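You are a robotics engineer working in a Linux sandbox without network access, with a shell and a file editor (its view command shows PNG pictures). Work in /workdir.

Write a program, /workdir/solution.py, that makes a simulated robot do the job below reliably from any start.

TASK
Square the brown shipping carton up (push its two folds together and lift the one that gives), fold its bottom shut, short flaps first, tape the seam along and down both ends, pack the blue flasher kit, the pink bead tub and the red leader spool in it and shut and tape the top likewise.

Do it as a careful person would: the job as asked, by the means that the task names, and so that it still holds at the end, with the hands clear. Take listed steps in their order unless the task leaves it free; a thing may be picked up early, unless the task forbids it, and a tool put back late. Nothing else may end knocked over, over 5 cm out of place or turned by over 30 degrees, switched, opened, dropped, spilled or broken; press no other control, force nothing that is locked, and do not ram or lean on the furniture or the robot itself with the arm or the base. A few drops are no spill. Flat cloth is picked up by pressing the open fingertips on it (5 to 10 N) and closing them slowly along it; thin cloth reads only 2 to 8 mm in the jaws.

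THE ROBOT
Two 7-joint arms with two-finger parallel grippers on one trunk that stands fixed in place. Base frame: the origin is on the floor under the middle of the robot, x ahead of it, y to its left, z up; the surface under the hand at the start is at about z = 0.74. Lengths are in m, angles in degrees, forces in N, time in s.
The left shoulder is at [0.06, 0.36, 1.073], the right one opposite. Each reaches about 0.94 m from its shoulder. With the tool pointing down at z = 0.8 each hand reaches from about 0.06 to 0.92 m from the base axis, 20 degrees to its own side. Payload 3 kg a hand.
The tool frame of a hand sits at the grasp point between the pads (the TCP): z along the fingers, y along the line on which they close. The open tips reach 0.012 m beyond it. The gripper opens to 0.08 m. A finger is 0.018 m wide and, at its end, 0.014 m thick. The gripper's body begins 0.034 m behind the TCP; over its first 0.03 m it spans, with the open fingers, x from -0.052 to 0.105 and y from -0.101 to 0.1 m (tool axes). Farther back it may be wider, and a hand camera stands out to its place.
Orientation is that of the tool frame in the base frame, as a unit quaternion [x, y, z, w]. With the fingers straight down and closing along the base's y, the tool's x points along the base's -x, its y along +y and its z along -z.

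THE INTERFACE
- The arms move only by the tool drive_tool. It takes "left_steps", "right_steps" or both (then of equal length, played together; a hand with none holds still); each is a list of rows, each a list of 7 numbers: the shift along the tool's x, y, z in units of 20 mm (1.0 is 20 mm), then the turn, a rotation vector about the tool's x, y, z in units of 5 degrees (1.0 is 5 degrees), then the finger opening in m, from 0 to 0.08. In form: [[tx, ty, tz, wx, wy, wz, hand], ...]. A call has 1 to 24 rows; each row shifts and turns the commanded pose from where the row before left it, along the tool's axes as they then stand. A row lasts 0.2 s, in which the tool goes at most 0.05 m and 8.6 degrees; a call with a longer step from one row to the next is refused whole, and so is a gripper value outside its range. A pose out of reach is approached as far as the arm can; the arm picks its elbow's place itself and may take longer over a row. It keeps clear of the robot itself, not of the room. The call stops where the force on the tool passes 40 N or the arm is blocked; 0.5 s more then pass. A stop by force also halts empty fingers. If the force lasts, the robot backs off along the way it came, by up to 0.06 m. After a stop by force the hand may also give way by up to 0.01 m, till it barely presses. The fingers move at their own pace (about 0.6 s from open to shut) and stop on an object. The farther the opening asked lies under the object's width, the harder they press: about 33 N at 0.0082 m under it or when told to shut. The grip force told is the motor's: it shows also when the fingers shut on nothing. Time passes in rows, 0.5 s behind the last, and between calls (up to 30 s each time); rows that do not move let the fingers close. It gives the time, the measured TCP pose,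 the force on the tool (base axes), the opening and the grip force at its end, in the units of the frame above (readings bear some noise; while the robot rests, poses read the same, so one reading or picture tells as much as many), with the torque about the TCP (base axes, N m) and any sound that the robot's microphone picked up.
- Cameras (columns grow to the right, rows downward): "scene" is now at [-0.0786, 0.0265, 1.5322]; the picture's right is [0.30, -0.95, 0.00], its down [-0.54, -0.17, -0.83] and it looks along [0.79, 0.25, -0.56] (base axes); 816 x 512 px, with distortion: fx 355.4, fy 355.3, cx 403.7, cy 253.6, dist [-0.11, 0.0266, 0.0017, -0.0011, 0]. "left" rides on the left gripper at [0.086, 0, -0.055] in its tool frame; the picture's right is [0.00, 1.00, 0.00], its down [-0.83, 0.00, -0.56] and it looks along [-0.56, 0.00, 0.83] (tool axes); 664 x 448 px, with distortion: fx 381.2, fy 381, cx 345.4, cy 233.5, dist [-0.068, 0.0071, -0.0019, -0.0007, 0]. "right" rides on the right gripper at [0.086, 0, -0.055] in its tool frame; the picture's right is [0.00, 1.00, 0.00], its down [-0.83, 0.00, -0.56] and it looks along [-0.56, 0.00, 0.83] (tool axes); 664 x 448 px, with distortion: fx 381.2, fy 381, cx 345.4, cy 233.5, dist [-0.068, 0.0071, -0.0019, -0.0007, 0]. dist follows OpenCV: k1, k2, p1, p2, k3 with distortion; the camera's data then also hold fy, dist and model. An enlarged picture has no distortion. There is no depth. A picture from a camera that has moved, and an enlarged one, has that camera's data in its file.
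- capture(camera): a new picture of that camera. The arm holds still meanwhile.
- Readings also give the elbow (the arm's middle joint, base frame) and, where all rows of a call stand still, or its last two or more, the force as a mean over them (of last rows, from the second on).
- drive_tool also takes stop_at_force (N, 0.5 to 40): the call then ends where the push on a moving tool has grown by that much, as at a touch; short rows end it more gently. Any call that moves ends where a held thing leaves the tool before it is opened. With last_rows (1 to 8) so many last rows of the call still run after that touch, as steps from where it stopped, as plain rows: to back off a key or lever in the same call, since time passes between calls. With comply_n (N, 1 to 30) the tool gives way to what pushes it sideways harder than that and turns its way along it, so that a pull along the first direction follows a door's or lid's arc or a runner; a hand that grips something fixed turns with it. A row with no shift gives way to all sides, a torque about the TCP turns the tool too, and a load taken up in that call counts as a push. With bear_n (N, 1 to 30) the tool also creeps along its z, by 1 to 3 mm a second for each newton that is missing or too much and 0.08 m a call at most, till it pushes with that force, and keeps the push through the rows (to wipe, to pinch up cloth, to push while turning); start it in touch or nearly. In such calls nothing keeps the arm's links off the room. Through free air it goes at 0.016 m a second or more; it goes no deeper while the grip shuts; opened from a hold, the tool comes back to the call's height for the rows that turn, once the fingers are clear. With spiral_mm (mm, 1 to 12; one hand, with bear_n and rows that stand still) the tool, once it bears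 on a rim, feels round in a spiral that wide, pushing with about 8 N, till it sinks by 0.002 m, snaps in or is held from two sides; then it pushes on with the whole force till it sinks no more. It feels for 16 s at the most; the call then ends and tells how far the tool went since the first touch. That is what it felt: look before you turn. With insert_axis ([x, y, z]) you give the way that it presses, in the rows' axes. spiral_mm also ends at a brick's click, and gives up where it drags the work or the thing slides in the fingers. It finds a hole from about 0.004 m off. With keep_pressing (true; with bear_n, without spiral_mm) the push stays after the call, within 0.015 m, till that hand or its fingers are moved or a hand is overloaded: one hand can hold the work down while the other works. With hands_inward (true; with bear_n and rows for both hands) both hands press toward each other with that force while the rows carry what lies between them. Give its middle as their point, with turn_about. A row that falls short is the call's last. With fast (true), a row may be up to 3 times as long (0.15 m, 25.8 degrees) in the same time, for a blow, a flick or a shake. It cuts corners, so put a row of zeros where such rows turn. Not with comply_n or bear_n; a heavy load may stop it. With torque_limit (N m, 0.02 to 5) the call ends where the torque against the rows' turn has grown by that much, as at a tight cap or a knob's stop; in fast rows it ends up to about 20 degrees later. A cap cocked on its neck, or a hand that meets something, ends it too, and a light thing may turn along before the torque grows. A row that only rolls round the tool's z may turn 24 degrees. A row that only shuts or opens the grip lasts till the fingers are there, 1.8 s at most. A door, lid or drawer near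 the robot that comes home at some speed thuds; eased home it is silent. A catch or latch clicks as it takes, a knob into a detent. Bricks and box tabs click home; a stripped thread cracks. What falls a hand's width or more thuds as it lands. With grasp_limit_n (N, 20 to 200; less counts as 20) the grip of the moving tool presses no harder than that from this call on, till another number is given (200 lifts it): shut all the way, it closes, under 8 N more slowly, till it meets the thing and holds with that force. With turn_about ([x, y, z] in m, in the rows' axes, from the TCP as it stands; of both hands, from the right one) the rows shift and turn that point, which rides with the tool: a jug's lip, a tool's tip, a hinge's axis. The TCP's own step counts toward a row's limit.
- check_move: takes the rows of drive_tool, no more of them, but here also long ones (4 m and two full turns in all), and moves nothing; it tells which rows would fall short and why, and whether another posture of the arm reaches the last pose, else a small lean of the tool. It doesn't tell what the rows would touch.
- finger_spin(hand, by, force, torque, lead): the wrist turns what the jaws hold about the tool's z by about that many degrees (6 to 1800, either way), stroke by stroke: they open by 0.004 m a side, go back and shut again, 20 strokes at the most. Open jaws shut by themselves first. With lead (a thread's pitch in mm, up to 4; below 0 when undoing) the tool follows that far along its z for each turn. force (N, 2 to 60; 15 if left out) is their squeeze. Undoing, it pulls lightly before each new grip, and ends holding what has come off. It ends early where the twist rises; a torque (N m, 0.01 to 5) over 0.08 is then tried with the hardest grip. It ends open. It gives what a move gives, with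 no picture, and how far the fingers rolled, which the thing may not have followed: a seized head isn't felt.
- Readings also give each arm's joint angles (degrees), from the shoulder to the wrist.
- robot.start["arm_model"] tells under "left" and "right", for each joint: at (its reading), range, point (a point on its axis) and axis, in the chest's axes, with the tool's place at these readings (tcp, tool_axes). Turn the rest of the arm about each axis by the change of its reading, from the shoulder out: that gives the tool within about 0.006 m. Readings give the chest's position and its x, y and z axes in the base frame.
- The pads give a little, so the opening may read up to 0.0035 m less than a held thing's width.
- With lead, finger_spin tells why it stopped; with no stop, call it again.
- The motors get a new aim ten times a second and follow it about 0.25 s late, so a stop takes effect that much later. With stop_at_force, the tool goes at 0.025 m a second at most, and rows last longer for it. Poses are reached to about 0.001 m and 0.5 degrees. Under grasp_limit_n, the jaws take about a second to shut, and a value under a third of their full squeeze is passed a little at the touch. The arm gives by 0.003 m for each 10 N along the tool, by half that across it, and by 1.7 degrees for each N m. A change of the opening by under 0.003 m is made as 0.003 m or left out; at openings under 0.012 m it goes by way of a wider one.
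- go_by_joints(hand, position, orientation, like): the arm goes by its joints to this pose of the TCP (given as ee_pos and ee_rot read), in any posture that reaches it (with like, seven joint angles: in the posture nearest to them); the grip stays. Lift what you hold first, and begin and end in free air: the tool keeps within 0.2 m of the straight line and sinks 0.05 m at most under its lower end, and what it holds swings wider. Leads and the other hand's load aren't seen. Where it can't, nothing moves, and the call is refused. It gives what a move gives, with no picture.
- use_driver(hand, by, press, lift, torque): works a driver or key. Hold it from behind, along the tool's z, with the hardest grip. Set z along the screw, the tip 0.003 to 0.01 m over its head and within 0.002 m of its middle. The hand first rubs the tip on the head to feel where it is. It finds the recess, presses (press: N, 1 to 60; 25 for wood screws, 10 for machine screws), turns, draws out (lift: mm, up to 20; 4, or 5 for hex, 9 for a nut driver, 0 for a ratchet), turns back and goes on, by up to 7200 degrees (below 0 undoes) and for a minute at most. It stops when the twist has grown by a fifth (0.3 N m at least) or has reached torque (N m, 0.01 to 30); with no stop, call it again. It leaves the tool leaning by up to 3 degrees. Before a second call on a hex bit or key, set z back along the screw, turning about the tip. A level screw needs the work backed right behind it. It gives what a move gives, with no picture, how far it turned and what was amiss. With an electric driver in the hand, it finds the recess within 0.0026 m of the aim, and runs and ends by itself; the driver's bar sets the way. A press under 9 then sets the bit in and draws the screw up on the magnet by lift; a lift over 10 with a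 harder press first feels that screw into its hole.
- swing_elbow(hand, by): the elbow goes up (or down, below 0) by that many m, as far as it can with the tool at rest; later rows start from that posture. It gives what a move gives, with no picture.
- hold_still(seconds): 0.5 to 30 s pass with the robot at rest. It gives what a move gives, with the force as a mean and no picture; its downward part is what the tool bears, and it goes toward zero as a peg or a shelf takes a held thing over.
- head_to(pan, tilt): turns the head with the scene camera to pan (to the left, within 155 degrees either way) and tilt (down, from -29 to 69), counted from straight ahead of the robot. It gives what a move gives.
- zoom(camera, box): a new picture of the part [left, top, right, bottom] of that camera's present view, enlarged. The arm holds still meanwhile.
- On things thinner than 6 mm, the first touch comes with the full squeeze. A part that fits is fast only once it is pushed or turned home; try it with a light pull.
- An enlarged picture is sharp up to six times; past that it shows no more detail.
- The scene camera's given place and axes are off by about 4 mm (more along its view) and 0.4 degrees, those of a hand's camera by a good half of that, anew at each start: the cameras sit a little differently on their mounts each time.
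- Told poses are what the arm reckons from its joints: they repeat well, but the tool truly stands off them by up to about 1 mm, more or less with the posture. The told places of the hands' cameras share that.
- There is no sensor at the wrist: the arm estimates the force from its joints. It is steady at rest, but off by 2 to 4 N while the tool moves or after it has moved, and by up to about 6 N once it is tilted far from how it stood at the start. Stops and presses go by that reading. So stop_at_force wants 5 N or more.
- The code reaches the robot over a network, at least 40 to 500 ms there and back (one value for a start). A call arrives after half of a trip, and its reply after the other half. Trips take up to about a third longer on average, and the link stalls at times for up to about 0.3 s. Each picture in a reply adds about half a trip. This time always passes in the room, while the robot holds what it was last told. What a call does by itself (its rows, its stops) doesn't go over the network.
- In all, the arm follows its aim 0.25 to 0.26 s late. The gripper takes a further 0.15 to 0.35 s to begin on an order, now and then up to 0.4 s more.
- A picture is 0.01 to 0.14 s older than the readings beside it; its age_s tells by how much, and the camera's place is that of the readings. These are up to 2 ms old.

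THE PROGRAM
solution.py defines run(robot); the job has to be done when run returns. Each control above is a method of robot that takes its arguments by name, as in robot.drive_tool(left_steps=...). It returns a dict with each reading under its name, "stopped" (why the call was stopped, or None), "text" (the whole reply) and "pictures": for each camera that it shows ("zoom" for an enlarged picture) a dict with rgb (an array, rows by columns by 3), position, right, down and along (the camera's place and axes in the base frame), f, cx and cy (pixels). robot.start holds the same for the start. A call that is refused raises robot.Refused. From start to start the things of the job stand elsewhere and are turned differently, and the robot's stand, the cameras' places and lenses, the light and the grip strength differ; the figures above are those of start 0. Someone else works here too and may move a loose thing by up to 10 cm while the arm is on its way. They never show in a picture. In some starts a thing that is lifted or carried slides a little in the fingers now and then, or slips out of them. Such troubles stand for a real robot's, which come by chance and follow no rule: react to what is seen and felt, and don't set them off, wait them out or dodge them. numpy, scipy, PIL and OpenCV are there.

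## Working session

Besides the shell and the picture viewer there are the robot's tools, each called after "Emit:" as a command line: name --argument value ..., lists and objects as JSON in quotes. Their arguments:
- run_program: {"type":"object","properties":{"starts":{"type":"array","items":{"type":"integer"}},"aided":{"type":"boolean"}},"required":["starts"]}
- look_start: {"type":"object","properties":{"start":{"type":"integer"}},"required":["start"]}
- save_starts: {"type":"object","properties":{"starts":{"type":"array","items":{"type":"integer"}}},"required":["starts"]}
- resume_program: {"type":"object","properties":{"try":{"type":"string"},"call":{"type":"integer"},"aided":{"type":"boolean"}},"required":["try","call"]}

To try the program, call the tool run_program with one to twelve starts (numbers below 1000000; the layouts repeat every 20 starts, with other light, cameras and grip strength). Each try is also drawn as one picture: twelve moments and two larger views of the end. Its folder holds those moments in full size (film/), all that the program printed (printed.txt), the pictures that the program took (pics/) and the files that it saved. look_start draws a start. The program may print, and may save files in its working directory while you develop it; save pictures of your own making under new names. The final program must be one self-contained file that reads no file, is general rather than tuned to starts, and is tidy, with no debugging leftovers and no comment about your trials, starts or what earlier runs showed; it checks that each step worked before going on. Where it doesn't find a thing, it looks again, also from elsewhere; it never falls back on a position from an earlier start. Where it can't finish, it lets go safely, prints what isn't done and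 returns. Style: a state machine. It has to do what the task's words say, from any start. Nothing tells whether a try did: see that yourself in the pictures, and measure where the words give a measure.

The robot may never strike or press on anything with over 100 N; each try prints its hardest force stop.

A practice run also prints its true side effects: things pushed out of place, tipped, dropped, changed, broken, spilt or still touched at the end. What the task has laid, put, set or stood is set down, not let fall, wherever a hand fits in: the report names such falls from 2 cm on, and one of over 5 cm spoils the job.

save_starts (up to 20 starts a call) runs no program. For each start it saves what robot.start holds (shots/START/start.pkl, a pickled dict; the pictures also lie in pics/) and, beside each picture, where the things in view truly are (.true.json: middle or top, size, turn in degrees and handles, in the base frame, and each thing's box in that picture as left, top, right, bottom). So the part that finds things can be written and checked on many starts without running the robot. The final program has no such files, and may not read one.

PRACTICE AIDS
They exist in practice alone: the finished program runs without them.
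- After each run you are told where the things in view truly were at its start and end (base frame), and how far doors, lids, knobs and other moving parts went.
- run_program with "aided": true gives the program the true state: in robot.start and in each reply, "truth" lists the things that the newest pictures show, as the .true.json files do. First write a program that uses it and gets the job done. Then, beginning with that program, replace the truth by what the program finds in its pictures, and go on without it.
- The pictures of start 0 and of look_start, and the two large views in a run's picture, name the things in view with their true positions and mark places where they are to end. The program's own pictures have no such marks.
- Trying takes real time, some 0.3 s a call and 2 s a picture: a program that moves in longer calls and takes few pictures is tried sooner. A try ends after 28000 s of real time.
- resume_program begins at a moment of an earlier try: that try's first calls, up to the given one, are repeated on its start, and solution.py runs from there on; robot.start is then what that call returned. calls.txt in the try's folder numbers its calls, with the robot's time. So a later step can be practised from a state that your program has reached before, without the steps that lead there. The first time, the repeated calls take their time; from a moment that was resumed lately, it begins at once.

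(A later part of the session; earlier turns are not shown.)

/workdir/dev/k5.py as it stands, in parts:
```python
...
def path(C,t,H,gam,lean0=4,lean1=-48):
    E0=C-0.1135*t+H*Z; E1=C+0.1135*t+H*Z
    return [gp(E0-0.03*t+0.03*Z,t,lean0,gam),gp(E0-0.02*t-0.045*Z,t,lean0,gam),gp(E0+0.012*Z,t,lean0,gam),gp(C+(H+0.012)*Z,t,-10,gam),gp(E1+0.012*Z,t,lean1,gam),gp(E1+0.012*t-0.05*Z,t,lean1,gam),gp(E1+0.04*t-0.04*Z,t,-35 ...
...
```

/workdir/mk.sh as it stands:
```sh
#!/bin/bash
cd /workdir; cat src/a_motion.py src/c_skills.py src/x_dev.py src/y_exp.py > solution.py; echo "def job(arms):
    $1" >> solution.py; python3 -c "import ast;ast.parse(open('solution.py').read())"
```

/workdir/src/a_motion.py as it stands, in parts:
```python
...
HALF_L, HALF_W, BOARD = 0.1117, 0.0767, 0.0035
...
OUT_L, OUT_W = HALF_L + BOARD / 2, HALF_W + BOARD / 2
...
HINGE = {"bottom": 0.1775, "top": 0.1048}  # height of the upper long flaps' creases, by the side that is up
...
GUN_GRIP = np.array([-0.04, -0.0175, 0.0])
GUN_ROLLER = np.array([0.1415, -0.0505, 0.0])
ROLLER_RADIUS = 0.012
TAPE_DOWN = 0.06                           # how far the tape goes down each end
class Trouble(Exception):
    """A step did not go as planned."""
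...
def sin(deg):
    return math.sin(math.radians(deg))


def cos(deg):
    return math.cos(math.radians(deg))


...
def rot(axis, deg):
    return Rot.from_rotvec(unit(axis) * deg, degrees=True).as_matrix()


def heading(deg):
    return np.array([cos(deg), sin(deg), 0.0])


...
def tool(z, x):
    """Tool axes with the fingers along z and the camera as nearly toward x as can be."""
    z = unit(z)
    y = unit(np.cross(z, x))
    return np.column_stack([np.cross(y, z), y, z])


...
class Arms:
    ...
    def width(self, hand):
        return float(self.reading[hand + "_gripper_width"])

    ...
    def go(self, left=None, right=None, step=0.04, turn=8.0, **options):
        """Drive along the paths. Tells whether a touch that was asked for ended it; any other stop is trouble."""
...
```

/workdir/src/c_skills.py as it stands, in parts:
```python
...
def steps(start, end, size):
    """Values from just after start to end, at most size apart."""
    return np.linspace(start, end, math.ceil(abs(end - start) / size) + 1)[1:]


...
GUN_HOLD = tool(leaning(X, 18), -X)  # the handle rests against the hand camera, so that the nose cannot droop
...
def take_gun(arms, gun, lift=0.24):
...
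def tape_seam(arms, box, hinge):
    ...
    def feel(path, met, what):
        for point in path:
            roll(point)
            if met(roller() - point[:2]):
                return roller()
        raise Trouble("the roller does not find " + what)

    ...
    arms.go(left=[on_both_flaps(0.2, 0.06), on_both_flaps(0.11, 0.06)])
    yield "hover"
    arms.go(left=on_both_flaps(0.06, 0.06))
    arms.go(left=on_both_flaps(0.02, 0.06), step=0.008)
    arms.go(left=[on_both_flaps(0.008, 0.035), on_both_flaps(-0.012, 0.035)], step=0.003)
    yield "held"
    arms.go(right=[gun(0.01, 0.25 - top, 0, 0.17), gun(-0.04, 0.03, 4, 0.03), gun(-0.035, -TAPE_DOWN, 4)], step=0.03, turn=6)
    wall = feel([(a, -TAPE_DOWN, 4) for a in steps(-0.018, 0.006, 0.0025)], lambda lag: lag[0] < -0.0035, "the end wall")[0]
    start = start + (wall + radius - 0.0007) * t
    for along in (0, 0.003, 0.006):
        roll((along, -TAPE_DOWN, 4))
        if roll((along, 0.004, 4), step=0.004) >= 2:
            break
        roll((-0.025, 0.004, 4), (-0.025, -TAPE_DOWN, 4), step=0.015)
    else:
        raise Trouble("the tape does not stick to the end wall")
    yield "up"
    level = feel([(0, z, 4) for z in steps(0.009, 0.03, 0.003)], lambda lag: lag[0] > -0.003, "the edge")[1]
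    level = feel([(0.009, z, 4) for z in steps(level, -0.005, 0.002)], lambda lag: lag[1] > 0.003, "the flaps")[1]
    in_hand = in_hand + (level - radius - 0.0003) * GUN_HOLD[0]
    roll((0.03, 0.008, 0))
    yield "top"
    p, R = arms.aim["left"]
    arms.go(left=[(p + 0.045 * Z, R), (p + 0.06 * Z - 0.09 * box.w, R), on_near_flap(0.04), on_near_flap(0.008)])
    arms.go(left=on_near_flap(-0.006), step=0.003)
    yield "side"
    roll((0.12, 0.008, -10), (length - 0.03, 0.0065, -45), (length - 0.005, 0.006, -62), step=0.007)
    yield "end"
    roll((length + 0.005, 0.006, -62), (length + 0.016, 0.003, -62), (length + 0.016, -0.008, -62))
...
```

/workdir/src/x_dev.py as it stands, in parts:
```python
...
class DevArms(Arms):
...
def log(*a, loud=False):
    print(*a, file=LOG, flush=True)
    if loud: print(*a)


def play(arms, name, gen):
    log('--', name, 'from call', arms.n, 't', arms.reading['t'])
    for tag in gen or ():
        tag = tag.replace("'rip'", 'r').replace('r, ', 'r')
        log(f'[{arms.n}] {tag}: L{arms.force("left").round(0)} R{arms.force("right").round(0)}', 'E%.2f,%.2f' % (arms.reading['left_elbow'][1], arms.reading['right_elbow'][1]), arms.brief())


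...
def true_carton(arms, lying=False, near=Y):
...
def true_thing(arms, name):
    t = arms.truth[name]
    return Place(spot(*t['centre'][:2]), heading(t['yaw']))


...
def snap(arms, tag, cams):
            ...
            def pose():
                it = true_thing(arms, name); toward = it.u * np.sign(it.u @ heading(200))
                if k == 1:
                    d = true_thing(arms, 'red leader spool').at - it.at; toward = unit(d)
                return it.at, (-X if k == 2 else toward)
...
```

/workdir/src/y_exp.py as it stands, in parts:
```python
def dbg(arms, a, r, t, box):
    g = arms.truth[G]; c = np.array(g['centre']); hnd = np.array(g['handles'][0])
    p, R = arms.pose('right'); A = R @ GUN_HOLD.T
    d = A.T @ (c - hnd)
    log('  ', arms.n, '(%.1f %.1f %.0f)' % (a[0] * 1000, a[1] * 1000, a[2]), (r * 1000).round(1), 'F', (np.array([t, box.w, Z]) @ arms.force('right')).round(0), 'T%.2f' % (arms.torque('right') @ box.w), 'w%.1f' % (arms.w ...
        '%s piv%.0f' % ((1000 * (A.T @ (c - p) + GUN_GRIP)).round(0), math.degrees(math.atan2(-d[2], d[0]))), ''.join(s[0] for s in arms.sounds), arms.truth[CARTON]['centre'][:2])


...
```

```bash
cd /workdir; cat src/x_dev.py; cat src/y_exp.py
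```

```text
# ---------------------------------------------------------------- development only
import pickle, json
np.set_printoptions(precision=4, suppress=True, linewidth=200)
CARTON = 'brown shipping carton'


class DevArms(Arms):
    def __init__(self, robot):
        self.n = 0; self.truth = {t['name']: t for t in robot.start.get('truth', [])}; self.fresh = set(self.truth)
        super().__init__(robot)

    def call(self, name, **kw):
        k = len(getattr(self, 'sounds', []))
        r = super().call(name, **kw)
        self.n += 1
        if r.get('truth'):
            self.fresh = {t['name'] for t in r['truth']}
            self.truth.update({t['name']: t for t in r['truth']})
        odd = [s for s in self.sounds[k:] if s not in ('rip', 'snap')]
        if odd: log('  heard', self.n, odd)
        if r.get('stopped') or 'out of reach' in r['text']:
            log('  stop', self.n, r.get('stopped'), [l for l in r['text'].split('\n') if 'out of reach' in l], self.force('left'), self.force('right'), self.pose('left')[0], self.pose('right')[0])
        return r

    def brief(self):
        s = []
        for n in sorted(self.fresh):
            t = self.truth[n]
            if 'now' in t and (abs(t['now']) > 2.5) and n[22:] not in ('back wall', 'right wall'):
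                s.append(''.join(w[0] for w in n.split()[3:]) + '=%.0f' % t['now'])
            elif n == CARTON:
                s.append('C%s y%.0f t%.0f' % (t['centre'], t['yaw'], t['tilt']))
        return ' '.join(s)


LOG = open('log.txt', 'w')


def log(*a, loud=False):
    print(*a, file=LOG, flush=True)
    if loud: print(*a)


def play(arms, name, gen):
    log('--', name, 'from call', arms.n, 't', arms.reading['t'])
    for tag in gen or ():
        tag = tag.replace("'rip'", 'r').replace('r, ', 'r')
        log(f'[{arms.n}] {tag}: L{arms.force("left").round(0)} R{arms.force("right").round(0)}', 'E%.2f,%.2f' % (arms.reading['left_elbow'][1], arms.reading['right_elbow'][1]), arms.brief())


def look(arms, mid, tag):
    x = max(mid[0], 0.45)
    arms.go(**{h: (*arms.shifted(h, max(0, 1.06 - arms.aim[h][0][2]) * Z), 0.08) for h in HANDS})
    for h, s in SIDE.items(): arms.go_by_joints(h, np.array([x, mid[1] + 0.29 * s, 1.15]), tool(leaning(-s * Y, 10), s * Y))
    snap(arms, tag, ('left', 'right', 'scene'))


def true_carton(arms, lying=False, near=Y):
    T = {n[22:]: t for n, t in arms.truth.items() if n.startswith(CARTON) and n in arms.fresh}
    c = lambda n: np.array(T[n]['centre'])
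    skew = T['left wall']['now'] if 'left wall' in T else T['right wall']['now']
    both = 'left wall' in T and 'right wall' in T
    u = -heading(T['']['yaw']) if lying or not both else unit((c('left wall') - c('right wall')) * [1, 1, 0])
    if u @ near < 0: u = -u
    at = c('') if lying else (c('left wall') + c('right wall')) / 2 if both else c('left wall') - HALF_L * u if 'left wall' in T else c('right wall') + HALF_L * u
    return Place(spot(*at[:2]), u, skew)


def true_thing(arms, name):
    t = arms.truth[name]
    return Place(spot(*t['centre'][:2]), heading(t['yaw']))


ITEMS = {'blue flasher kit': (0.03, 0.05), 'pink bead tub': (0.034, 0.052), 'red leader spool': (0.032, 0.056)}


def snap(arms, tag, cams):
    pics, seen = {}, set()
    for cam in cams:
        r = arms.call('capture', camera=cam) if cam != 'scene' else arms.call('zoom', camera='scene', box=ZOOM)
        pics[cam] = next(iter(r['pictures'].values())); seen |= arms.fresh
    arms.fresh = seen
    pickle.dump((tag, pics, {n: arms.truth[n] for n in seen}, {k: v for k, v in arms.reading.items() if k not in ('pictures', 'truth')}), open('look_%03d_%s.pkl' % (arms.n, tag), 'wb'))
    log(f'[{arms.n}] look {tag}', arms.brief(), ' '.join('%s%s' % (n.split()[-1], arms.truth[n]['centre']) for n in (G, *ITEMS) if n in seen))


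G = 'red tape gun'
ZOOM = [222, 110, 594, 343]


def watch(arms, name, gen, cams, tags=('hover',)):
    def g():
        for t in gen:
            yield t
            if t.split()[0] in tags: snap(arms, name + '_' + t.split()[0], cams)
    play(arms, name, g())


def pipeline(arms, first, last, edge=None, lane=None, home=None):
    todo = lambda k: first <= k <= last
    ALL = ('left', 'right', 'scene')
    if todo(0):
        arms.call('head_to', pan=0, tilt=50)
        look(arms, spot(0.5, -0.08), 'first')
        edge = min((0.245, 0.295, 0.345, 0.395), key=lambda e: abs(e + 0.225 - np.mean([arms.truth[n]['centre'][0] for n in (G, *ITEMS)])))
        edge = table_edge(arms)
        lane = min(arms.truth[n]['centre'][1] - (0.028 if n[0] != 'b' else 0.06 * abs(sin(arms.truth[n]['yaw'])) + 0.025 * abs(cos(arms.truth[n]['yaw']))) for n in ITEMS)
        home = true_thing(arms, G)
        log('edge', edge, 'lane', lane, 'home', home)
    yf = min(lane - 0.28, -0.11); cy = max(yf, np.interp(edge, [0.295, 0.395], [-0.22, -0.16]))
    aside = Place(spot(edge + 0.15, yf - 0.45), heading(-20)); via = Place(spot(edge + 0.16, home.at[1] - 0.09), heading(-5))
    work = Place(spot(max(edge + 0.12, 0.45), cy), Y)
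    tape = Place(spot(np.interp(edge, [0.245, 0.395], [0.42, 0.525]), -0.21), heading(np.interp(edge, [0.245, 0.395], [45, 25])))
    def see(tag, **kw):
        look(arms, work.at, tag); return true_carton(arms, **kw)
    def take(lift):
        arms.go(right=(*gun_grasp(true_thing(arms, G), 0.14), 0.08)); snap(arms, 'gun_above', ('right', 'scene'))
        watch(arms, 'gun', take_gun(arms, true_thing(arms, G), lift), ('right',), ('lifted',))
    if todo(0):
        take(0.015); put_gun_back(arms, aside, 0.015, via)
        watch(arms, 'drag', drag(arms, see('flat', lying=True), Place(spot(max(edge + 0.15, 0.46), yf), Y)), ('left', 'scene'))
        watch(arms, 'open', open_carton(arms, see('dragged', lying=True)), ALL)
    if todo(1):
        b = see('lying', lying=True); peak = 133.5
        for _ in range(4):
            log('peak', peak, 'rest', b.skew, loud=True)
            if abs(b.skew - 90) < 2.5: break
            peak = min(134, 124 + 2 * (90 - b.skew)) if b.skew < 90 else 76
            play(arms, 'square', square_up(arms, b, peak)); b = see('lying', lying=True)
        watch(arms, 'stand', tip_over(arms, b(-0.135 * cos(b.skew) / sin(b.skew), -0.035, 0.135), replace(b, at=b(0, 0.1255)), replace(work, at=work(0, -OUT_W)), 90, 10), ALL)
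    def shut(k, up, start):
        H = HINGE[up]
        if todo(k): play(arms, 'short', fold_short_flaps(arms, see(up + '_open'), H))
        if todo(k + 1) and start: play(arms, 'raise', raise_long_flaps(arms, see('top_short_spread'), H))
        if todo(k + 1): play(arms, 'long', fold_long_flaps(arms, see(up + '_short'), H, start))
        if todo(k + 2): play(arms, 'slide', slide(arms, see(up + '_long'), tape, H))
        if todo(k + 4):
            b = see(up + '_roof'); take(0.24)
            watch(arms, 'tape', tape_seam(arms, b, H), ('right',), ()); play(arms, 'back', put_gun_back(arms, aside))
        if todo(k + 5):
            play(arms, 'slide', slide(arms, see(up + '_taped'), replace(work, at=spot(work.at[0], max(cy, home.at[1] + 0.27))) if start else work, H))
    shut(2, 'bottom', 0)
    xb = max(edge + 0.05, 0.40)
    if todo(8):
        b = see('bottom_back')
        play(arms, 'lay', tip_over(arms, b(0, 0.055, 0.16), replace(b, at=b(0, -OUT_W)), Place(spot(xb + 0.179, cy), Y), -90, -78))
    if todo(9):
        b = see('lying_shut', lying=True)
        play(arms, 'upright', tip_over(arms, b(0, 0.033, 0.135), replace(b, at=b(0, -0.0533)), replace(work, at=work(0, OUT_W)), -90, -70))
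    if todo(10): play(arms, 'spread', spread_long_flaps(arms, see('top_empty'), HINGE['top']))
    for k, (name, slot, base, offset) in enumerate((('blue flasher kit', -0.002, 0.004, 0.014), ('pink bead tub', -0.03, 0.034, 0), ('red leader spool', 0.03, 0.034, 0))):
        for attempt in range(3 * todo(11 + k)):
            b = see('top_pack%d' % k)
            def pose():
                it = true_thing(arms, name); toward = it.u * np.sign(it.u @ heading(200))
                if k == 1:
                    d = true_thing(arms, 'red leader spool').at - it.at; toward = unit(d)
                return it.at, (-X if k == 2 else toward)
            at, toward = pose()
            arms.go(left=[(*item_grasp(at, 0.03, toward, 0, 0.24), 0.08), item_grasp(at, 0.03, toward, 0, 0.12)]); snap(arms, 'item%d_above' % k, ('left', 'scene'))
            try:
                watch(arms, name, pack_item(arms, b, *pose(), *ITEMS[name], offset, slot, base), ('left',), ('over',)); break
            except Trouble as e:
                log('SLIP', name, e, loud=True)
    shut(15, 'top', -14)
    if todo(21):
        see('top_back'); take(0.015); put_gun_back(arms, home, 0.015, via)
    look(arms, work.at, 'end')


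def run(robot):
    arms = DevArms(robot)
    try:
        job(arms)
    except Trouble as e:
        log('TROUBLE', e, arms.n, arms.reading['left_joint angles'], arms.reading['right_joint angles'], arms.brief(), loud=True)
        arms.call('capture', camera='scene')


def table_edge(arms):
    pic = arms.call('capture', camera='scene')['pictures']['scene']
    x, y = np.meshgrid(np.arange(0.15, 0.6, 0.002), np.arange(-0.3, 0.1, 0.01), indexing='ij')
    R = np.array([pic['right'], pic['down'], pic['along']]); K = np.array([[pic['f'], 0, pic['cx']], [0, pic['fy'], pic['cy']], [0, 0, 1]])
    m = cv2.projectPoints((np.stack([x, y, 0 * x + TABLE], -1).reshape(-1, 3) - pic['position']) @ R.T, np.zeros(3), np.zeros(3), K, np.array(pic['dist']))[0].reshape(*x.shape, 2).astype(np.float32)
    im = cv2.blur(cv2.remap(pic['rgb'], m[..., 0], m[..., 1], cv2.INTER_LINEAR).astype(float), (3, 3))
    g = ((im[..., 1] > im[..., 0] * 1.08) & (im[..., 1] > im[..., 2] * 1.0) & (im.sum(-1) > 60)).mean(1) > 0.35
    return min((0.245, 0.295, 0.345, 0.395), key=lambda e: abs(e - x[np.argmax(np.convolve(g, np.ones(8))[7:] == 8), 0]))




def dbg(arms, a, r, t, box):
    g = arms.truth[G]; c = np.array(g['centre']); hnd = np.array(g['handles'][0])
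    p, R = arms.pose('right'); A = R @ GUN_HOLD.T
    d = A.T @ (c - hnd)
    log('  ', arms.n, '(%.1f %.1f %.0f)' % (a[0] * 1000, a[1] * 1000, a[2]), (r * 1000).round(1), 'F', (np.array([t, box.w, Z]) @ arms.force('right')).round(0), 'T%.2f' % (arms.torque('right') @ box.w), 'w%.1f' % (arms.width('right') * 1000),
        '%s piv%.0f' % ((1000 * (A.T @ (c - p) + GUN_GRIP)).round(0), math.degrees(math.atan2(-d[2], d[0]))), ''.join(s[0] for s in arms.sounds), arms.truth[CARTON]['centre'][:2])


FAR = lambda L: [(L + 0.002, 0.002, -62), (L + 0.007, -0.003, -62), (L + 0.007, -0.015, -62), (L + 0.007, -0.035, -62), (L + 0.007, -0.06, -62)]
```

```bash
cd /workdir; ls runs | tail -12; ls runs/066_start15 | head -40; cat runs/066_start15/log.txt | tail -48 | cut -c1-220
```

```text
061_start18
061_start4
062_start17
063_start17
064_start17
065_start17
066_start10
066_start13
066_start15
066_start2
066_start3
066_start8
calls.txt
film
film.png
log.txt
look_007_first.pkl
look_011_gun_above.pkl
look_017_gun_lifted.pkl
look_027_flat.pkl
look_030_drag_hover.pkl
look_041_dragged.pkl
look_045_open_hover.pkl
look_067_lying.pkl
look_071_stand_hover.pkl
look_084_bottom_open.pkl
look_097_bottom_short.pkl
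look_125_bottom_long.pkl
look_138_bottom_roof.pkl
look_141_gun_above.pkl
look_147_gun_lifted.pkl
pics
printed.txt
solution.py
[68] hover: L[-4.  2.  2.] R[-5. -2.  1.] E0.29,-0.40 C[0.482, -0.177, 0.742] y-90 t0 lw=90
[71] look stand_hover C[0.482, -0.177, 0.742] y-90 t0 lw=90 kit[0.646, 0.173, 0.755] tub[0.552, 0.199, 0.757] spool[0.389, 0.128, 0.756]
[73] pinched: L[-2.  7.  4.] R[-4. -8.  2.] E0.23,-0.40 C[0.482, -0.177, 0.742] y-90 t0 lw=90
[75] moved: L[-2.  5. -1.] R[-4. -8.  3.] E0.23,-0.42 C[0.376, -0.171, 0.867] y-90 t90 lw=86
[84] look bottom_open C[0.375, -0.169, 0.866] y-90 t90 lw=85 gun[0.444, -0.631, 0.769] kit[0.646, 0.173, 0.755] tub[0.552, 0.199, 0.757] spool[0.389, 0.128, 0.756]
-- short from call 84 t 147.7
[85] hover: L[-2.  3.  2.] R[-3. -3.  1.] E0.34,-0.34 C[0.375, -0.169, 0.866] y-90 t90 lw=85
[87] s60: L[-0.  6.  4.] R[-5. -9.  2.] E0.25,-0.35 C[0.376, -0.177, 0.866] y-90 t90 lbf=57 lw=90 rbf=58
[88] s118: L[-0. -5.  6.] R[-4.  2.  5.] E0.24,-0.36 C[0.375, -0.177, 0.866] y-90 t90 lbf=113 lw=90 rbf=110
[97] look bottom_short C[0.376, -0.176, 0.866] y-90 t90 lbf=67 lw=90 rbf=65 gun[0.444, -0.631, 0.769] kit[0.646, 0.173, 0.755] tub[0.552, 0.199, 0.757] spool[0.389, 0.128, 0.756]
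-- long from call 97 t 180.0
[99] hover: L[-2.  0.  2.] R[-5. -2.  2.] E0.22,-0.42 C[0.376, -0.176, 0.866] y-90 t90 lbf=67 lw=90 rbf=65
[102] gripped 0.0034: L[-2.  0.  1.] R[-4. -3.  2.] E0.22,-0.40 C[0.376, -0.176, 0.866] y-90 t90 lbf=66 lw=90 rbf=65
[104] held: L[-0. -0.  4.] R[-4. -4.  2.] E0.19,-0.40 C[0.376, -0.177, 0.866] y-90 t90 lbf=94 lw=90 rbf=93
[105] a42: L[-2. -0.  3.] R[-4. -3.  3.] E0.19,-0.40 C[0.376, -0.177, 0.866] y-90 t90 bbf=41 lbf=94 lw=90 rbf=94
[108] a60: L[-1.  1.  0.] R[-5. -1.  6.] E0.24,-0.41 C[0.376, -0.177, 0.866] y-90 t90 bbf=59 lbf=88 lw=90 rbf=88
[110] b45: L[-8.  2.  1.] R[ 2. -4.  2.] E0.20,-0.41 C[0.382, -0.175, 0.87] y-93 t91 bbf=61 fbf=40 lbf=88 lw=91 rbf=87
[111] b90: L[-6.  2.  8.] R[ 1. -4.  1.] E0.18,-0.41 C[0.384, -0.174, 0.866] y-94 t90 bbf=60 fbf=90 lbf=90 lw=91 rbf=90
[114] released: L[-1. -2.  7.] R[-5. -1.  2.] E0.18,-0.41 C[0.386, -0.174, 0.866] y-94 t90 bbf=34 fbf=90 lbf=90 lw=91 rbf=90
[116] a90: L[-3. -2.  6.] R[-4. -3.  5.] E0.18,-0.37 C[0.385, -0.173, 0.866] y-94 t90 bbf=89 fbf=90 lbf=90 lw=91 rbf=90
[125] look bottom_long C[0.386, -0.172, 0.866] y-94 t90 bbf=51 fbf=52 lbf=87 lw=90 rbf=87 gun[0.444, -0.631, 0.769] kit[0.646, 0.173, 0.755] tub[0.552, 0.199, 0.757] spool[0.389, 0.128, 0.756]
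-- slide from call 125 t 246.5
[126] hover: L[-1.  1.  1.] R[-3. -2.  2.] E0.28,-0.38 C[0.386, -0.172, 0.866] y-94 t90 bbf=51 fbf=52 lbf=87 lw=90 rbf=87
[128] pinched: L[-1.  7.  6.] R[-3. -7. -0.] E0.25,-0.38 C[0.396, -0.167, 0.866] y-98 t90 bbf=56 fbf=52 lbf=87 lw=90 rbf=88
[129] moved: L[2. 5. 1.] R[-6. -6.  1.] E0.21,-0.35 C[0.418, -0.152, 0.868] y-145 t90 bbf=56 fbf=52 lbf=87 lw=90 rbf=88
[138] look bottom_roof C[0.418, -0.152, 0.866] y-145 t90 bbf=50 fbf=52 lbf=87 lw=90 rbf=87 gun[0.444, -0.631, 0.769] kit[0.646, 0.173, 0.755] tub[0.552, 0.199, 0.757] spool[0.389, 0.128, 0.756]
[141] look gun_above C[0.418, -0.152, 0.866] y-145 t90 bbf=50 fbf=52 lbf=87 rbf=87 gun[0.444, -0.631, 0.769] kit[0.646, 0.173, 0.755] tub[0.552, 0.199, 0.757] spool[0.389, 0.128, 0.756]
-- gun from call 141 t 278.1
[142] hover: L[0. 0. 0.] R[-0. -0.  0.] E0.38,-0.40 C[0.418, -0.152, 0.866] y-145 t90 bbf=50 fbf=52 lbf=87 rbf=87
[146] lifted: L[-0. -0.  1.] R[-1. -1. -4.] E0.38,-0.33 C[0.418, -0.152, 0.866] y-145 t90 bbf=50 fbf=52 lbf=87 lw=90 rbf=87
[147] look gun_lifted C[0.418, -0.152, 0.866] y-145 t90 bbf=50 fbf=52 lbf=87 lw=90 rbf=87 gun[0.444, -0.631, 1.008] kit[0.646, 0.173, 0.755] tub[0.552, 0.199, 0.757] spool[0.389, 0.128, 0.756]
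-- tape from call 147 t 288.5
[148] hover: L[1. 1. 1.] R[-2. -1. -5.] E0.18,-0.33 C[0.418, -0.152, 0.866] y-145 t90 bbf=50 fbf=52 lbf=87 lw=90 rbf=87
[151] held: L[-1.  1. 23.] R[-2. -1. -5.] E0.16,-0.33 C[0.419, -0.153, 0.866] y-145 t90 bbf=90 fbf=90 lbf=90 lw=90 rbf=90
   154 (-15.6 -60.0 4) [-17.  -59.6] F [ 5.  1. -2.] T0.17 w22.0 [ 0.  0. -1.] piv0  [0.419, -0.153]
   155 (-13.2 -60.0 4) [-15.2 -59.2] F [ 5.  0. -2.] T0.06 w22.0 [-0.  0. -1.] piv0  [0.419, -0.153]
   156 (-10.8 -60.0 4) [-12.2 -58.6] F [ 4.  0. -2.] T0.21 w22.0 [ 0.  1. -1.] piv0  [0.419, -0.153]
   157 (-8.4 -60.0 4) [-12.2 -59.5] F [ 3. -1. -2.] T0.49 w22.0 [ 0.  0. -1.] piv-0  [0.419, -0.153]
   158 (0.0 -60.0 4) [ -6.7 -59.3] F [ 2.  1. -3.] T0.74 w22.4 [-0.  1. -1.] piv1  [0.419, -0.153]
   159 (0.0 4.0 4) [-2.4  6.4] F [ 3.  2. -0.] T0.18 w22.1 [ 1.  0. -1.] piv0  [0.419, -0.153]
   160 (-25.0 -60.0 4) [-25.9 -58. ] F [ 5.  1. -2.] T-0.14 w22.0 [ 1.  0. -1.] piv0 rs [0.419, -0.153]
   161 (3.0 -60.0 4) [ -3.4 -58.5] F [ 1.  0. -3.] T0.73 w22.7 [ 1.  2. -1.] piv0  [0.419, -0.153]
   162 (3.0 4.0 4) [1.8 7. ] F [3. 0. 0.] T0.26 w22.8 [ 1.  2. -1.] piv0  [0.419, -0.153]
   163 (-25.0 -60.0 4) [-25.6 -56.9] F [ 5.  0. -1.] T0.09 w22.0 [ 2.  0. -1.] piv0 rs [0.419, -0.153]
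   164 (6.0 -60.0 4) [  0.3 -57.8] F [ 0.  1. -2.] T0.76 w23.2 [ 1.  2. -1.] piv0  [0.419, -0.153]
   165 (6.0 4.0 4) [4.5 7.7] F [ 4.  1. -1.] T0.34 w23.2 [ 2.  3. -1.] piv0  [0.419, -0.153]
   166 (-25.0 -60.0 4) [-24.5 -56.1] F [ 5.  1. -1.] T0.09 w22.0 [ 4. -0. -1.] piv1  [0.419, -0.153]
TROUBLE the tape does not stick to the end wall 166 [49.8, 35.9, 9.6, 88.1, -6.9, 56.3, 86.5] [-15.3, 35.7, 27.7, 90.2, 46.5, 95.7, 58.6] C[0.419, -0.153, 0.866] y-145 t90 bbf=90 fbf=90 lbf=90 lw=90 rbf=90
```

```bash
cd /workdir/dev; cat sl.py; cat cam.py; python3 sl.py /tmp/a.png 2 448 right:../runs/066_start15/look_011_gun_above.pkl right:../runs/066_start13/look_011_gun_above.pkl; ls ../runs/066_start15/film
```

```text
"""sl.py out cols height cam:glob ... : montage of look pickles"""
import sys,pickle,cv2,glob,numpy as np
out,cols,H=sys.argv[1],int(sys.argv[2]),int(sys.argv[3]); t=[]
for a in sys.argv[4:]:
    cams,g=a.split(':',1)
    for f in sorted(glob.glob(g)):
        d=pickle.load(open(f,'rb'))
        for c in cams.split(','):
            if c not in d[1]: continue
            im=d[1][c]['rgb'][:,:,::-1]; im=cv2.resize(im,(int(H*1.5),H),interpolation=cv2.INTER_AREA)
            cv2.putText(im,f.split('/')[-2][4:]+' '+d[0]+' '+c,(5,16),0,0.5,(0,255,255),1); t.append(im)
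while len(t)%cols: t.append(t[0]*0)
cv2.imwrite(out,np.vstack([np.hstack(t[k:k+cols]) for k in range(0,len(t),cols)]))
import pickle,sys,json
sys.path.insert(0,'/workdir/dev')
from base import *
class View:
    def __init__(s,pic):
        s.rgb=pic['rgb']; s.p=np.array(pic['position'],float); s.R=np.array([pic['right'],pic['down'],pic['along']],float)
        s.K=np.array([[pic['f'],0,pic['cx']],[0,pic.get('fy',pic['f']),pic['cy']],[0,0,1.0]]); s.d=np.array(pic.get('dist',[0]*5),float)
    def project(s,P):
        Q=(np.asarray(P,float)-s.p)@s.R.T
        x,y=Q[...,0]/Q[...,2],Q[...,1]/Q[...,2]; r=x*x+y*y; k1,k2,p1,p2,k3=s.d
        return np.stack([s.K[0,0]*(x*k+2*p1*x*y+p2*(r+2*x*x))+s.K[0,2],s.K[1,1]*(y*k+p1*(r+2*y*y)+2*p2*x*y)+s.K[1,2]],-1)
    def plan(s,z,x0,x1,y0,y1,px):
        x,y=np.meshgrid(np.arange(x1,x0,-px),np.arange(y1,y0,-px),indexing='ij')
        m=s.project(np.stack([x,y,np.full_like(x,z)],-1)).astype(np.float32)
        return cv2.remap(s.rgb,m[...,0],m[...,1],cv2.INTER_LINEAR)
def load(png):
    j=json.load(open(png[:-4]+'.json')); j['rgb']=cv2.imread(png)[:,:,::-1].copy(); return View(j)
00_0s.png
01_17s.png
02_33s.png
03_58s.png
04_78s.png
05_110s.png
06_131s.png
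07_168s.png
08_198s.png
09_246s.png
10_289s.png
11_338s.png
```

View /tmp/a.png

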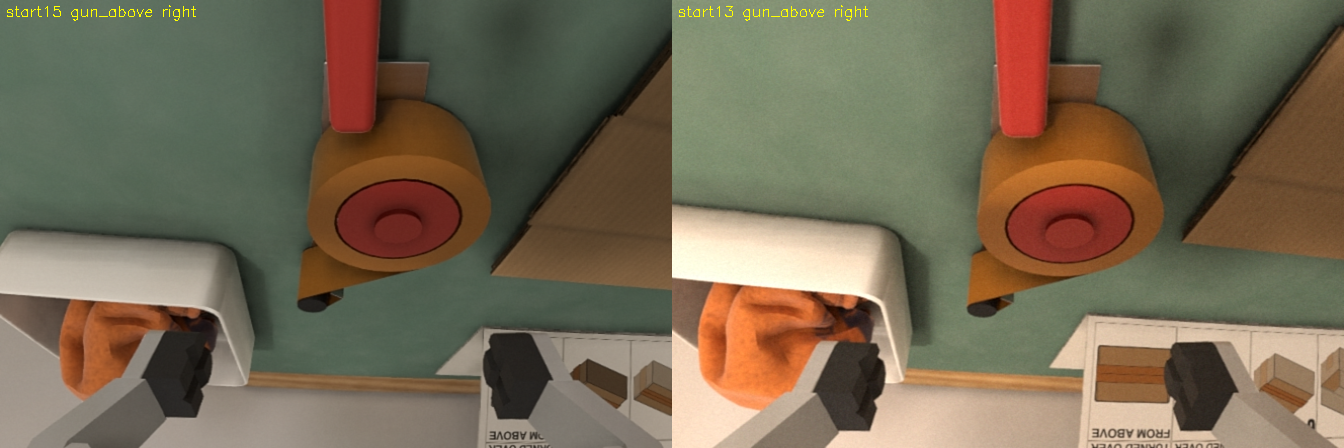

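```bash
cd /workdir; cat >> src/y_exp.py <<'E'



def wall_test(arms, gx, lean, deepen, first=0.0):
    GUN_GRIP[0] = gx
    snap(arms, 'x', ('right', 'scene'))
    box = true_carton(arms, near=heading(40)); hinge = HINGE['bottom']
    log(box)
    play(arms, 'gun', take_gun(arms, true_thing(arms, G)))
    top = hinge + BOARD / 2
    t, length, radius = -box.u, 2 * OUT_L, ROLLER_RADIUS
    start = box(OUT_L, 0, top)
    in_hand = GUN_HOLD.T @ (GUN_ROLLER - GUN_GRIP)
    def gun(along, z, lean, aside=0.0):
        R = tool(box.w, t * sin(lean) - Z * cos(lean)) @ GUN_HOLD
        return start + along * t + z * Z + aside * box.w - R @ in_hand, R, 0.0
    def roller():
        p, R = arms.pose("right")
        return np.array([t, Z]) @ (p + R @ in_hand - start)
    def roll(*path, step=0.005):
        arms.sounds.clear()
        arms.go(right=[gun(*p) for p in path], step=step, turn=4)
        dbg(arms, path[-1], roller(), t, box)
    def on_both_flaps(z, opening):
        return box(-0.03, 0, top + 0.012 + z), tool(-Z, rot(Z, -10) @ t), opening
    arms.go(left=[on_both_flaps(0.2, 0.06), on_both_flaps(0.11, 0.06)])
    arms.go(left=on_both_flaps(0.06, 0.06))
    arms.go(left=on_both_flaps(0.02, 0.06), step=0.008)
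    arms.go(left=[on_both_flaps(0.008, 0.035), on_both_flaps(-0.012, 0.035)], step=0.003)
    arms.go(right=[gun(0.01, 0.25 - top, 0, 0.17), gun(-0.04, 0.03, lean, 0.03), gun(-0.035, -TAPE_DOWN, lean)], step=0.03, turn=6)
    for a in (-0.018, -0.013, -0.008, -0.004, first): roll((a, -TAPE_DOWN, lean))
    for k in (0.25, 0.5, 0.75, 1): roll((first + deepen * k, -TAPE_DOWN * (1 - k), lean), step=0.004)
    roll((-0.03, -0.005, lean)); roll((-0.04, 0.0, lean))
E
./mk.sh 'wall_test(arms, -0.04, 4, 0.016)'
```

```text
(no output)
```

Emit:
resume_program --try "066_start15" --call 141 --aided true

```text
start 15: the program ran to its end; ended at 326 s after 24 calls; force stops 0; side effects: order box back bottom is still touched; order box front bottom is still touched; tape gun is still touched; picture: runs/067_start15/film.png
truly, at the start (base frame, m): blue flasher kit middle [0.646, 0.173, 0.755], turned -111.0 degrees; brown shipping carton inside top [0.479, -0.038, 0.818], turned -93.0 degrees; pink bead tub middle [0.552, 0.199, 0.757], turned -81.0 degrees; red leader spool middle [0.389, 0.128, 0.756], turned -87.0 degrees; brown shipping carton back wall middle [0.516, -0.19, 0.751], turned to 178.0 degrees (shut 90.0, open 0.0); brown shipping carton back bottom flap middle [0.427, -0.186, 0.751], turned to 0.0 degrees (shut 90.0, open 0.0); brown shipping carton back top flap middle [0.605, -0.194, 0.751], turned to 0.0 degrees (shut 90.0, open 0.0); brown shipping carton front bottom flap middle [0.435, -0.036, 0.742], turned to 0.0 degrees (shut 90.0, open 0.0); brown shipping carton left wall middle [0.525, -0.005, 0.748], turned to 2.0 degrees (shut 90.0, open 0.0); brown shipping carton front top flap middle [0.612, -0.044, 0.742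], turned to 0.0 degrees (shut 90.0, open 0.0); brown shipping carton left bottom flap middle [0.44, -0.001, 0.748], turned to 0.0 degrees (shut 90.0, open 0.0); brown shipping carton left top flap middle [0.61, -0.009, 0.748], turned to 0.0 degrees (shut 90.0, open 0.0); red tape gun middle [0.488, -0.431, 0.769], turned 6.0 degrees; mug middle [0.92, 0.4, 0.787], turned 130.0 degrees
truly, at the end (base frame, m): brown shipping carton middle [0.419, -0.154, 0.866], turned -145.0 degrees; blue flasher kit middle [0.646, 0.173, 0.755], turned -111.0 degrees; brown shipping carton inside top [0.463, -0.217, 0.911], turned -145.0 degrees; pink bead tub middle [0.552, 0.199, 0.757], turned -81.0 degrees; red leader spool middle [0.389, 0.128, 0.756], turned -87.0 degrees; brown shipping carton right bottom flap middle [0.403, -0.259, 0.913], turned to 90.0 degrees (shut 90.0, open 0.0); brown shipping carton back bottom flap middle [0.485, -0.248, 0.917], turned to 90.3 degrees (shut 90.0, open 0.0); brown shipping carton front bottom flap middle [0.441, -0.185, 0.917], turned to 90.3 degrees (shut 90.0, open 0.0); red tape gun middle [0.636, -0.093, 1.054], turned -136.0 degrees; brown shipping carton left bottom flap middle [0.524, -0.174, 0.913], turned to 90.0 degrees (shut 90.0, open 0.0); brown shipping carton back wall middle [0.507, -0.28, 0.866], turned to 90.0 degrees (shut 90.0, open 0.0); brown shipping carton right wall middle [0.371, -0.281, 0.866], turned to 90.0 degrees (shut 90.0, open 0.0); brown shipping carton right top flap middle [0.371, -0.281, 0.781], turned to 0.0 degrees (shut 90.0, open 0.0); brown shipping carton front top flap middle [0.419, -0.153, 0.778], turned to -0.8 degrees (shut 90.0, open 0.0); brown shipping carton left top flap middle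 [0.555, -0.153, 0.782], turned to 0.0 degrees (shut 90.0, open 0.0); carton leaflet middle [0.875, -0.047, 0.873], turned -92.0 degrees
truly, parts that move: brown shipping carton back wall turns from 90 (shut) to 0 (open) degrees: 178 at the start, 45 to 178 on the way, 90 at the end; brown shipping carton back bottom flap turns from 90 (shut) to 0 (open) degrees: 0 at the start, 0 to 90.3 on the way, 90.3 at the end; brown shipping carton back top flap turns from 90 (shut) to 0 (open) degrees: 0 at the start, 0 to 2.8 on the way, 2.8 at the end; brown shipping carton front bottom flap turns from 90 (shut) to 0 (open) degrees: 0 at the start, 0 to 90.3 on the way, 90.3 at the end; brown shipping carton left wall turns from 90 (shut) to 0 (open) degrees: 2 at the start, 2 to 135 on the way, 90 at the end; brown shipping carton front top flap turns from 90 (shut) to 0 (open) degrees: 0 at the start, -0.9 to 1.4 on the way, -0.8 at the end; brown shipping carton left bottom flap turns from 90 (shut) to 0 (open) degrees: 0 at the start, 0 to 113.7 on the way, 90 at the end; brown shipping carton left top flap turns from 90 (shut) to 0 (open) degrees: 0 at the start, 0 to 0 on the way, 0 at the end
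```

```bash
cd /workdir; tail -12 runs/067_start15/log.txt | cut -c1-200
```

```text
[7] lifted: L[-0.  1.  1.] R[ 0. -0. -3.] E0.39,-0.33 C[0.418, -0.152, 0.866] y-145 t90 bbf=50 fbf=52 lbf=87 lw=90 rbf=87
   14 (-18.0 -60.0 4) [-18.6 -60.2] F [ 6.  0. -2.] T0.08 w22.0 [-0. -0. -1.] piv0  [0.419, -0.154]
   15 (-13.0 -60.0 4) [-13.4 -59.4] F [ 5.  0. -3.] T0.12 w22.0 [-0. -0. -1.] piv1  [0.419, -0.154]
   16 (-8.0 -60.0 4) [-12.1 -60.1] F [ 2.  0. -3.] T0.67 w22.0 [ 1. -0. -1.] piv0  [0.419, -0.154]
   17 (-4.0 -60.0 4) [ -9.7 -60.2] F [ 2.  0. -2.] T0.81 w22.2 [ 0.  0. -1.] piv0  [0.419, -0.154]
   18 (0.0 -60.0 4) [ -5.8 -60.3] F [ 2.  0. -3.] T0.90 w22.6 [-0.  1. -1.] piv1  [0.419, -0.154]
   19 (4.0 -45.0 4) [ -1.7 -45.4] F [ 0.  1. -2.] T0.76 w22.9 [-0.  2. -1.] piv0 r [0.419, -0.154]
   20 (8.0 -30.0 4) [  2.4 -30.7] F [ 0.  0. -3.] T0.72 w23.4 [-0.  3. -0.] piv-0 r [0.419, -0.154]
   21 (12.0 -15.0 4) [  7.  -16.1] F [ 1.  0. -3.] T0.76 w23.9 [-1.  4. -1.] piv-0  [0.419, -0.154]
   22 (16.0 -0.0 4) [10.7 -0.8] F [ 1.  0. -3.] T0.83 w24.4 [-1.  5. -1.] piv-0 r [0.419, -0.154]
   23 (-30.0 -5.0 4) [-29.3  -6.2] F [ 5.  1. -3.] T-0.02 w22.0 [ 3.  0. -0.] piv-0  [0.419, -0.154]
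   24 (-40.0 0.0 4) [-39.4  -0.3] F [ 5.  2. -2.] T0.04 w22.0 [ 3. -0. -0.] piv-1  [0.419, -0.154]
```

```bash
cd /workdir; python3 - <<'E'
s=open('src/c_skills.py').read()
a=s.index("    for along in (0, 0.003, 0.006):"); b=s.index("    in_hand = in_hand + (level")
s=s[:a]+'''    for push in (0.009, 0.011):
        along, heard = 0.0, roll((0, -TAPE_DOWN, 4))
        for z in steps(-TAPE_DOWN, 0.002, 0.016):
            along = max(along, roller()[0] + push)  # the gun yields in a weak grip, so the push has to be kept up
            heard += roll((along, z, 4), step=0.004)
        if heard >= 2:
            break
        roll((-0.025, 0, 4), (-0.025, -TAPE_DOWN, 4), step=0.015)
    else:
        raise Trouble("the tape does not stick to the end wall")
    yield "up"
    level = feel([(along, z, 4) for z in steps(0.006, 0.033, 0.003)], lambda lag: lag[0] > -0.003, "the edge")[1]
    along = max(along, 0.009)
    level = feel([(along, z, 4) for z in steps(level, -0.005, 0.002)], lambda lag: lag[1] > 0.003, "the flaps")[1]
'''+s[b:]
s=s.replace("roll((0.03, 0.008, 0))","roll((max(0.03, along + 0.005), 0.008, 0))")
open('src/c_skills.py','w').write(s)
E
grep -E "^edge" runs/066_start15/log.txt
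```

```text
edge 0.295 lane 0.1 home Place(at=array([ 0.488, -0.431,  0.74 ]), u=array([0.9945, 0.1045, 0.    ]), skew=90.0)
```

```bash
cd /workdir; ./mk.sh 'pipeline(arms,6,21,edge=0.295,lane=0.1,home=Place(spot(0.488,-0.431),heading(6)))'; sed -i 's/^    look(arms, work.at, .end.)/    look(arms, work.at, "end")/' solution.py
```

```text
(no output)
```

Emit:
resume_program --try "066_start15" --call 141 --aided true

```text
start 15: the program ran to its end; ended at 346 s after 42 calls; force stops 0; side effects: order box back bottom is still touched; order box front bottom is still touched; tape gun is still touched; picture: runs/068_start15/film.png
truly, at the start (base frame, m): blue flasher kit middle [0.646, 0.173, 0.755], turned -111.0 degrees; brown shipping carton inside top [0.479, -0.038, 0.818], turned -93.0 degrees; pink bead tub middle [0.552, 0.199, 0.757], turned -81.0 degrees; red leader spool middle [0.389, 0.128, 0.756], turned -87.0 degrees; brown shipping carton back wall middle [0.516, -0.19, 0.751], turned to 178.0 degrees (shut 90.0, open 0.0); brown shipping carton back bottom flap middle [0.427, -0.186, 0.751], turned to 0.0 degrees (shut 90.0, open 0.0); brown shipping carton back top flap middle [0.605, -0.194, 0.751], turned to 0.0 degrees (shut 90.0, open 0.0); brown shipping carton front bottom flap middle [0.435, -0.036, 0.742], turned to 0.0 degrees (shut 90.0, open 0.0); brown shipping carton left wall middle [0.525, -0.005, 0.748], turned to 2.0 degrees (shut 90.0, open 0.0); brown shipping carton front top flap middle [0.612, -0.044, 0.742], turned to 0.0 degrees (shut 90.0, open 0.0); brown shipping carton left bottom flap middle [0.44, -0.001, 0.748], turned to 0.0 degrees (shut 90.0, open 0.0); brown shipping carton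 left top flap middle [0.61, -0.009, 0.748], turned to 0.0 degrees (shut 90.0, open 0.0); red tape gun middle [0.488, -0.431, 0.769], turned 6.0 degrees; mug middle [0.92, 0.4, 0.787], turned 130.0 degrees
truly, at the end (base frame, m): brown shipping carton middle [0.419, -0.154, 0.866], turned -145.0 degrees; blue flasher kit middle [0.646, 0.173, 0.755], turned -111.0 degrees; brown shipping carton inside top [0.463, -0.217, 0.911], turned -145.0 degrees; pink bead tub middle [0.552, 0.199, 0.757], turned -81.0 degrees; red leader spool middle [0.389, 0.128, 0.756], turned -87.0 degrees; brown shipping carton right bottom flap middle [0.403, -0.259, 0.913], turned to 90.0 degrees (shut 90.0, open 0.0); brown shipping carton front bottom flap middle [0.441, -0.185, 0.917], turned to 90.3 degrees (shut 90.0, open 0.0); brown shipping carton back bottom flap middle [0.485, -0.249, 0.917], turned to 90.3 degrees (shut 90.0, open 0.0); red tape gun middle [0.6, -0.12, 1.048], turned 25.0 degrees; brown shipping carton left bottom flap middle [0.524, -0.175, 0.913], turned to 90.0 degrees (shut 90.0, open 0.0); brown shipping carton back wall middle [0.507, -0.28, 0.866], turned to 90.0 degrees (shut 90.0, open 0.0); brown shipping carton right wall middle [0.372, -0.281, 0.866], turned to 90.0 degrees (shut 90.0, open 0.0); brown shipping carton left wall middle [0.555, -0.153, 0.866], turned to 90.0 degrees (shut 90.0, open 0.0); brown shipping carton right top flap middle [0.372, -0.281, 0.781], turned to 0.0 degrees (shut 90.0, open 0.0); brown shipping carton front top flap middle [0.419, -0.153, 0.778], turned to -0.8 degrees (shut 90.0, open 0.0); brown shipping carton left top flap middle [0.555, -0.153, 0.782], turned to 0.0 degrees (shut 90.0, open 0.0)
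truly, parts that move: brown shipping carton back wall turns from 90 (shut) to 0 (open) degrees: 178 at the start, 90 to 178 on the way, 90 at the end; brown shipping carton back bottom flap turns from 90 (shut) to 0 (open) degrees: 0 at the start, 0 to 90.3 on the way, 90.3 at the end; brown shipping carton back top flap turns from 90 (shut) to 0 (open) degrees: 0 at the start, 0 to 1.4 on the way, 1.4 at the end; brown shipping carton front bottom flap turns from 90 (shut) to 0 (open) degrees: 0 at the start, 0 to 90.3 on the way, 90.3 at the end; brown shipping carton left wall turns from 90 (shut) to 0 (open) degrees: 2 at the start, 2 to 90 on the way, 90 at the end; brown shipping carton front top flap turns from 90 (shut) to 0 (open) degrees: 0 at the start, -0.9 to 0.3 on the way, -0.8 at the end; brown shipping carton left bottom flap turns from 90 (shut) to 0 (open) degrees: 0 at the start, 0 to 90 on the way, 90 at the end; brown shipping carton left top flap turns from 90 (shut) to 0 (open) degrees: 0 at the start, 0 to 0 on the way, 0 at the end
TROUBLE the roller does not find the flaps 41 [49.6, 36.0, 9.7, 88.1, -7.0, 56.4, 86.5] [-19.1, 26.1, 28.2, 97.2, 49.2, 99.2, 57.7] C[0.419, -0.154, 0.866] y-145 t90 bbf=90 fbf=90 lbf=90 lw=90 rbf=90
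```

```bash
cd /workdir; tail -26 runs/068_start15/log.txt | cut -c1-140
```

```text
[15] look gun_lifted C[0.418, -0.152, 0.866] y-145 t90 bbf=50 fbf=52 lbf=87 lw=90 rbf=87 gun[0.445, -0.632, 1.008] kit[0.646, 0.173, 0.755] 
-- tape from call 15 t 301.1
[16] hover: L[ 1. -0.  1.] R[-1.  1. -4.] E0.18,-0.33 C[0.418, -0.152, 0.866] y-145 t90 bbf=50 fbf=52 lbf=87 lw=90 rbf=87
[19] held: L[-1.  1. 24.] R[-2.  0. -4.] E0.16,-0.33 C[0.419, -0.154, 0.866] y-145 t90 bbf=90 fbf=90 lbf=90 lw=90 rbf=90
   22 (-15.6 -60.0 4) [-16.3 -60. ] F [ 6.  0. -4.] T0.01 w22.0 [ 3. -0. -1.] piv0  [0.419, -0.154]
   23 (-13.2 -60.0 4) [-13.3 -60.9] F [ 5.  0. -3.] T-0.02 w22.0 [ 3.  0. -1.] piv0  [0.419, -0.154]
   24 (-10.8 -60.0 4) [-12.  -60.8] F [ 5.  1. -2.] T0.12 w22.0 [ 2.  0. -1.] piv0  [0.419, -0.154]
   25 (-8.4 -60.0 4) [-12.1 -60.9] F [ 2.  0. -2.] T0.51 w22.0 [ 3. -0. -1.] piv0  [0.419, -0.154]
   26 (0.0 -60.0 4) [ -4.8 -61.1] F [ 0. -1. -4.] T0.59 w22.6 [ 3.  1. -1.] piv0  [0.419, -0.154]
   27 (4.2 -44.5 4) [ -1.2 -45.7] F [ 2.  1. -3.] T0.84 w22.9 [ 2.  2. -1.] piv0 r [0.419, -0.154]
   28 (7.8 -29.0 4) [  2.8 -30.6] F [-0.  0. -2.] T0.87 w23.3 [ 2.  3. -1.] piv-0 r [0.419, -0.154]
   29 (11.8 -13.5 4) [  5.6 -15.1] F [ 0.  1. -3.] T0.80 w23.8 [ 2.  4. -1.] piv0  [0.419, -0.154]
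   30 (14.6 2.0 4) [9.2 0.5] F [ 1.  2. -4.] T0.82 w24.1 [ 1.  5. -1.] piv-0 r [0.419, -0.154]
[30] up: L[-1.  0. 25.] R[ 1. -2. -4.] E0.16,-0.39 C[0.419, -0.154, 0.866] y-145 t90 bbf=90 fbf=90 lbf=90 lw=90 rbf=90
   31 (14.6 9.0 4) [11.4  8.1] F [ 2.  1. -2.] T0.47 w24.1 [ 1.  5. -1.] piv-1  [0.419, -0.154]
   32 (14.6 12.0 4) [12.2 11.8] F [3. 1. 1.] T0.30 w23.8 [ 2.  4. -1.] piv-1 r [0.419, -0.154]
   33 (14.6 9.9 4) [ 9.8 10.3] F [2. 1. 3.] T0.56 w23.8 [ 2.  4. -1.] piv-0  [0.419, -0.154]
   34 (14.6 8.1 4) [8.5 6.2] F [1. 1. 1.] T0.84 w23.9 [ 2.  4. -1.] piv0 r [0.419, -0.154]
   35 (14.6 6.2 4) [8.9 4.6] F [ 1.  0. -0.] T0.86 w24.0 [ 2.  4. -1.] piv0  [0.419, -0.154]
   36 (14.6 4.3 4) [9.2 2.6] F [ 1.  2. -1.] T0.95 w24.0 [ 2.  5. -1.] piv-0  [0.419, -0.154]
   37 (14.6 2.5 4) [ 9.4 -0.3] F [ 2.  0. -2.] T0.85 w24.1 [ 2.  4. -1.] piv-0  [0.419, -0.154]
   38 (14.6 0.6 4) [ 9.9 -1.7] F [ 1.  0. -2.] T0.87 w24.1 [ 2.  5. -1.] piv0  [0.419, -0.154]
   39 (14.6 -1.3 4) [ 9.6 -3.5] F [ 0.  2. -2.] T0.83 w24.1 [ 2.  5. -1.] piv-0  [0.419, -0.154]
   40 (14.6 -3.1 4) [ 9.4 -5.3] F [ 1.  2. -3.] T0.85 w24.1 [ 2.  5. -1.] piv-0  [0.419, -0.154]
   41 (14.6 -5.0 4) [ 9.8 -7.6] F [ 1.  1. -3.] T0.89 w24.1 [ 2.  4. -1.] piv-1  [0.419, -0.154]
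TROUBLE the roller does not find the flaps 41 [49.6, 36.0, 9.7, 88.1, -7.0, 56.4, 86.5] [-19.1, 26.1, 28.2, 97.2, 49.2, 99.2, 57.7] C[0.419,
```

```bash
cd /workdir; python3 - <<'E'
s=open('src/c_skills.py').read()
s=s.replace('''    level = feel([(along, z, 4) for z in steps(0.006, 0.033, 0.003)], lambda lag: lag[0] > -0.003, "the edge")[1]
''','''    level = feel([(along, z, 4) for z in steps(0.006, 0.033, 0.003)],
                 lambda lag: lag[0] > -0.003 and arms.width("right") < seated + 0.0006, "the edge")[1]
''')
s=s.replace('''    start = start + (wall + radius - 0.0007) * t
''','''    start, seated = start + (wall + radius - 0.0007) * t, arms.width("right")
''')
open('src/c_skills.py','w').write(s)
E
./mk.sh 'pipeline(arms,6,21,edge=0.295,lane=0.1,home=Place(spot(0.488,-0.431),heading(6)))'
```

```text
(no output)
```

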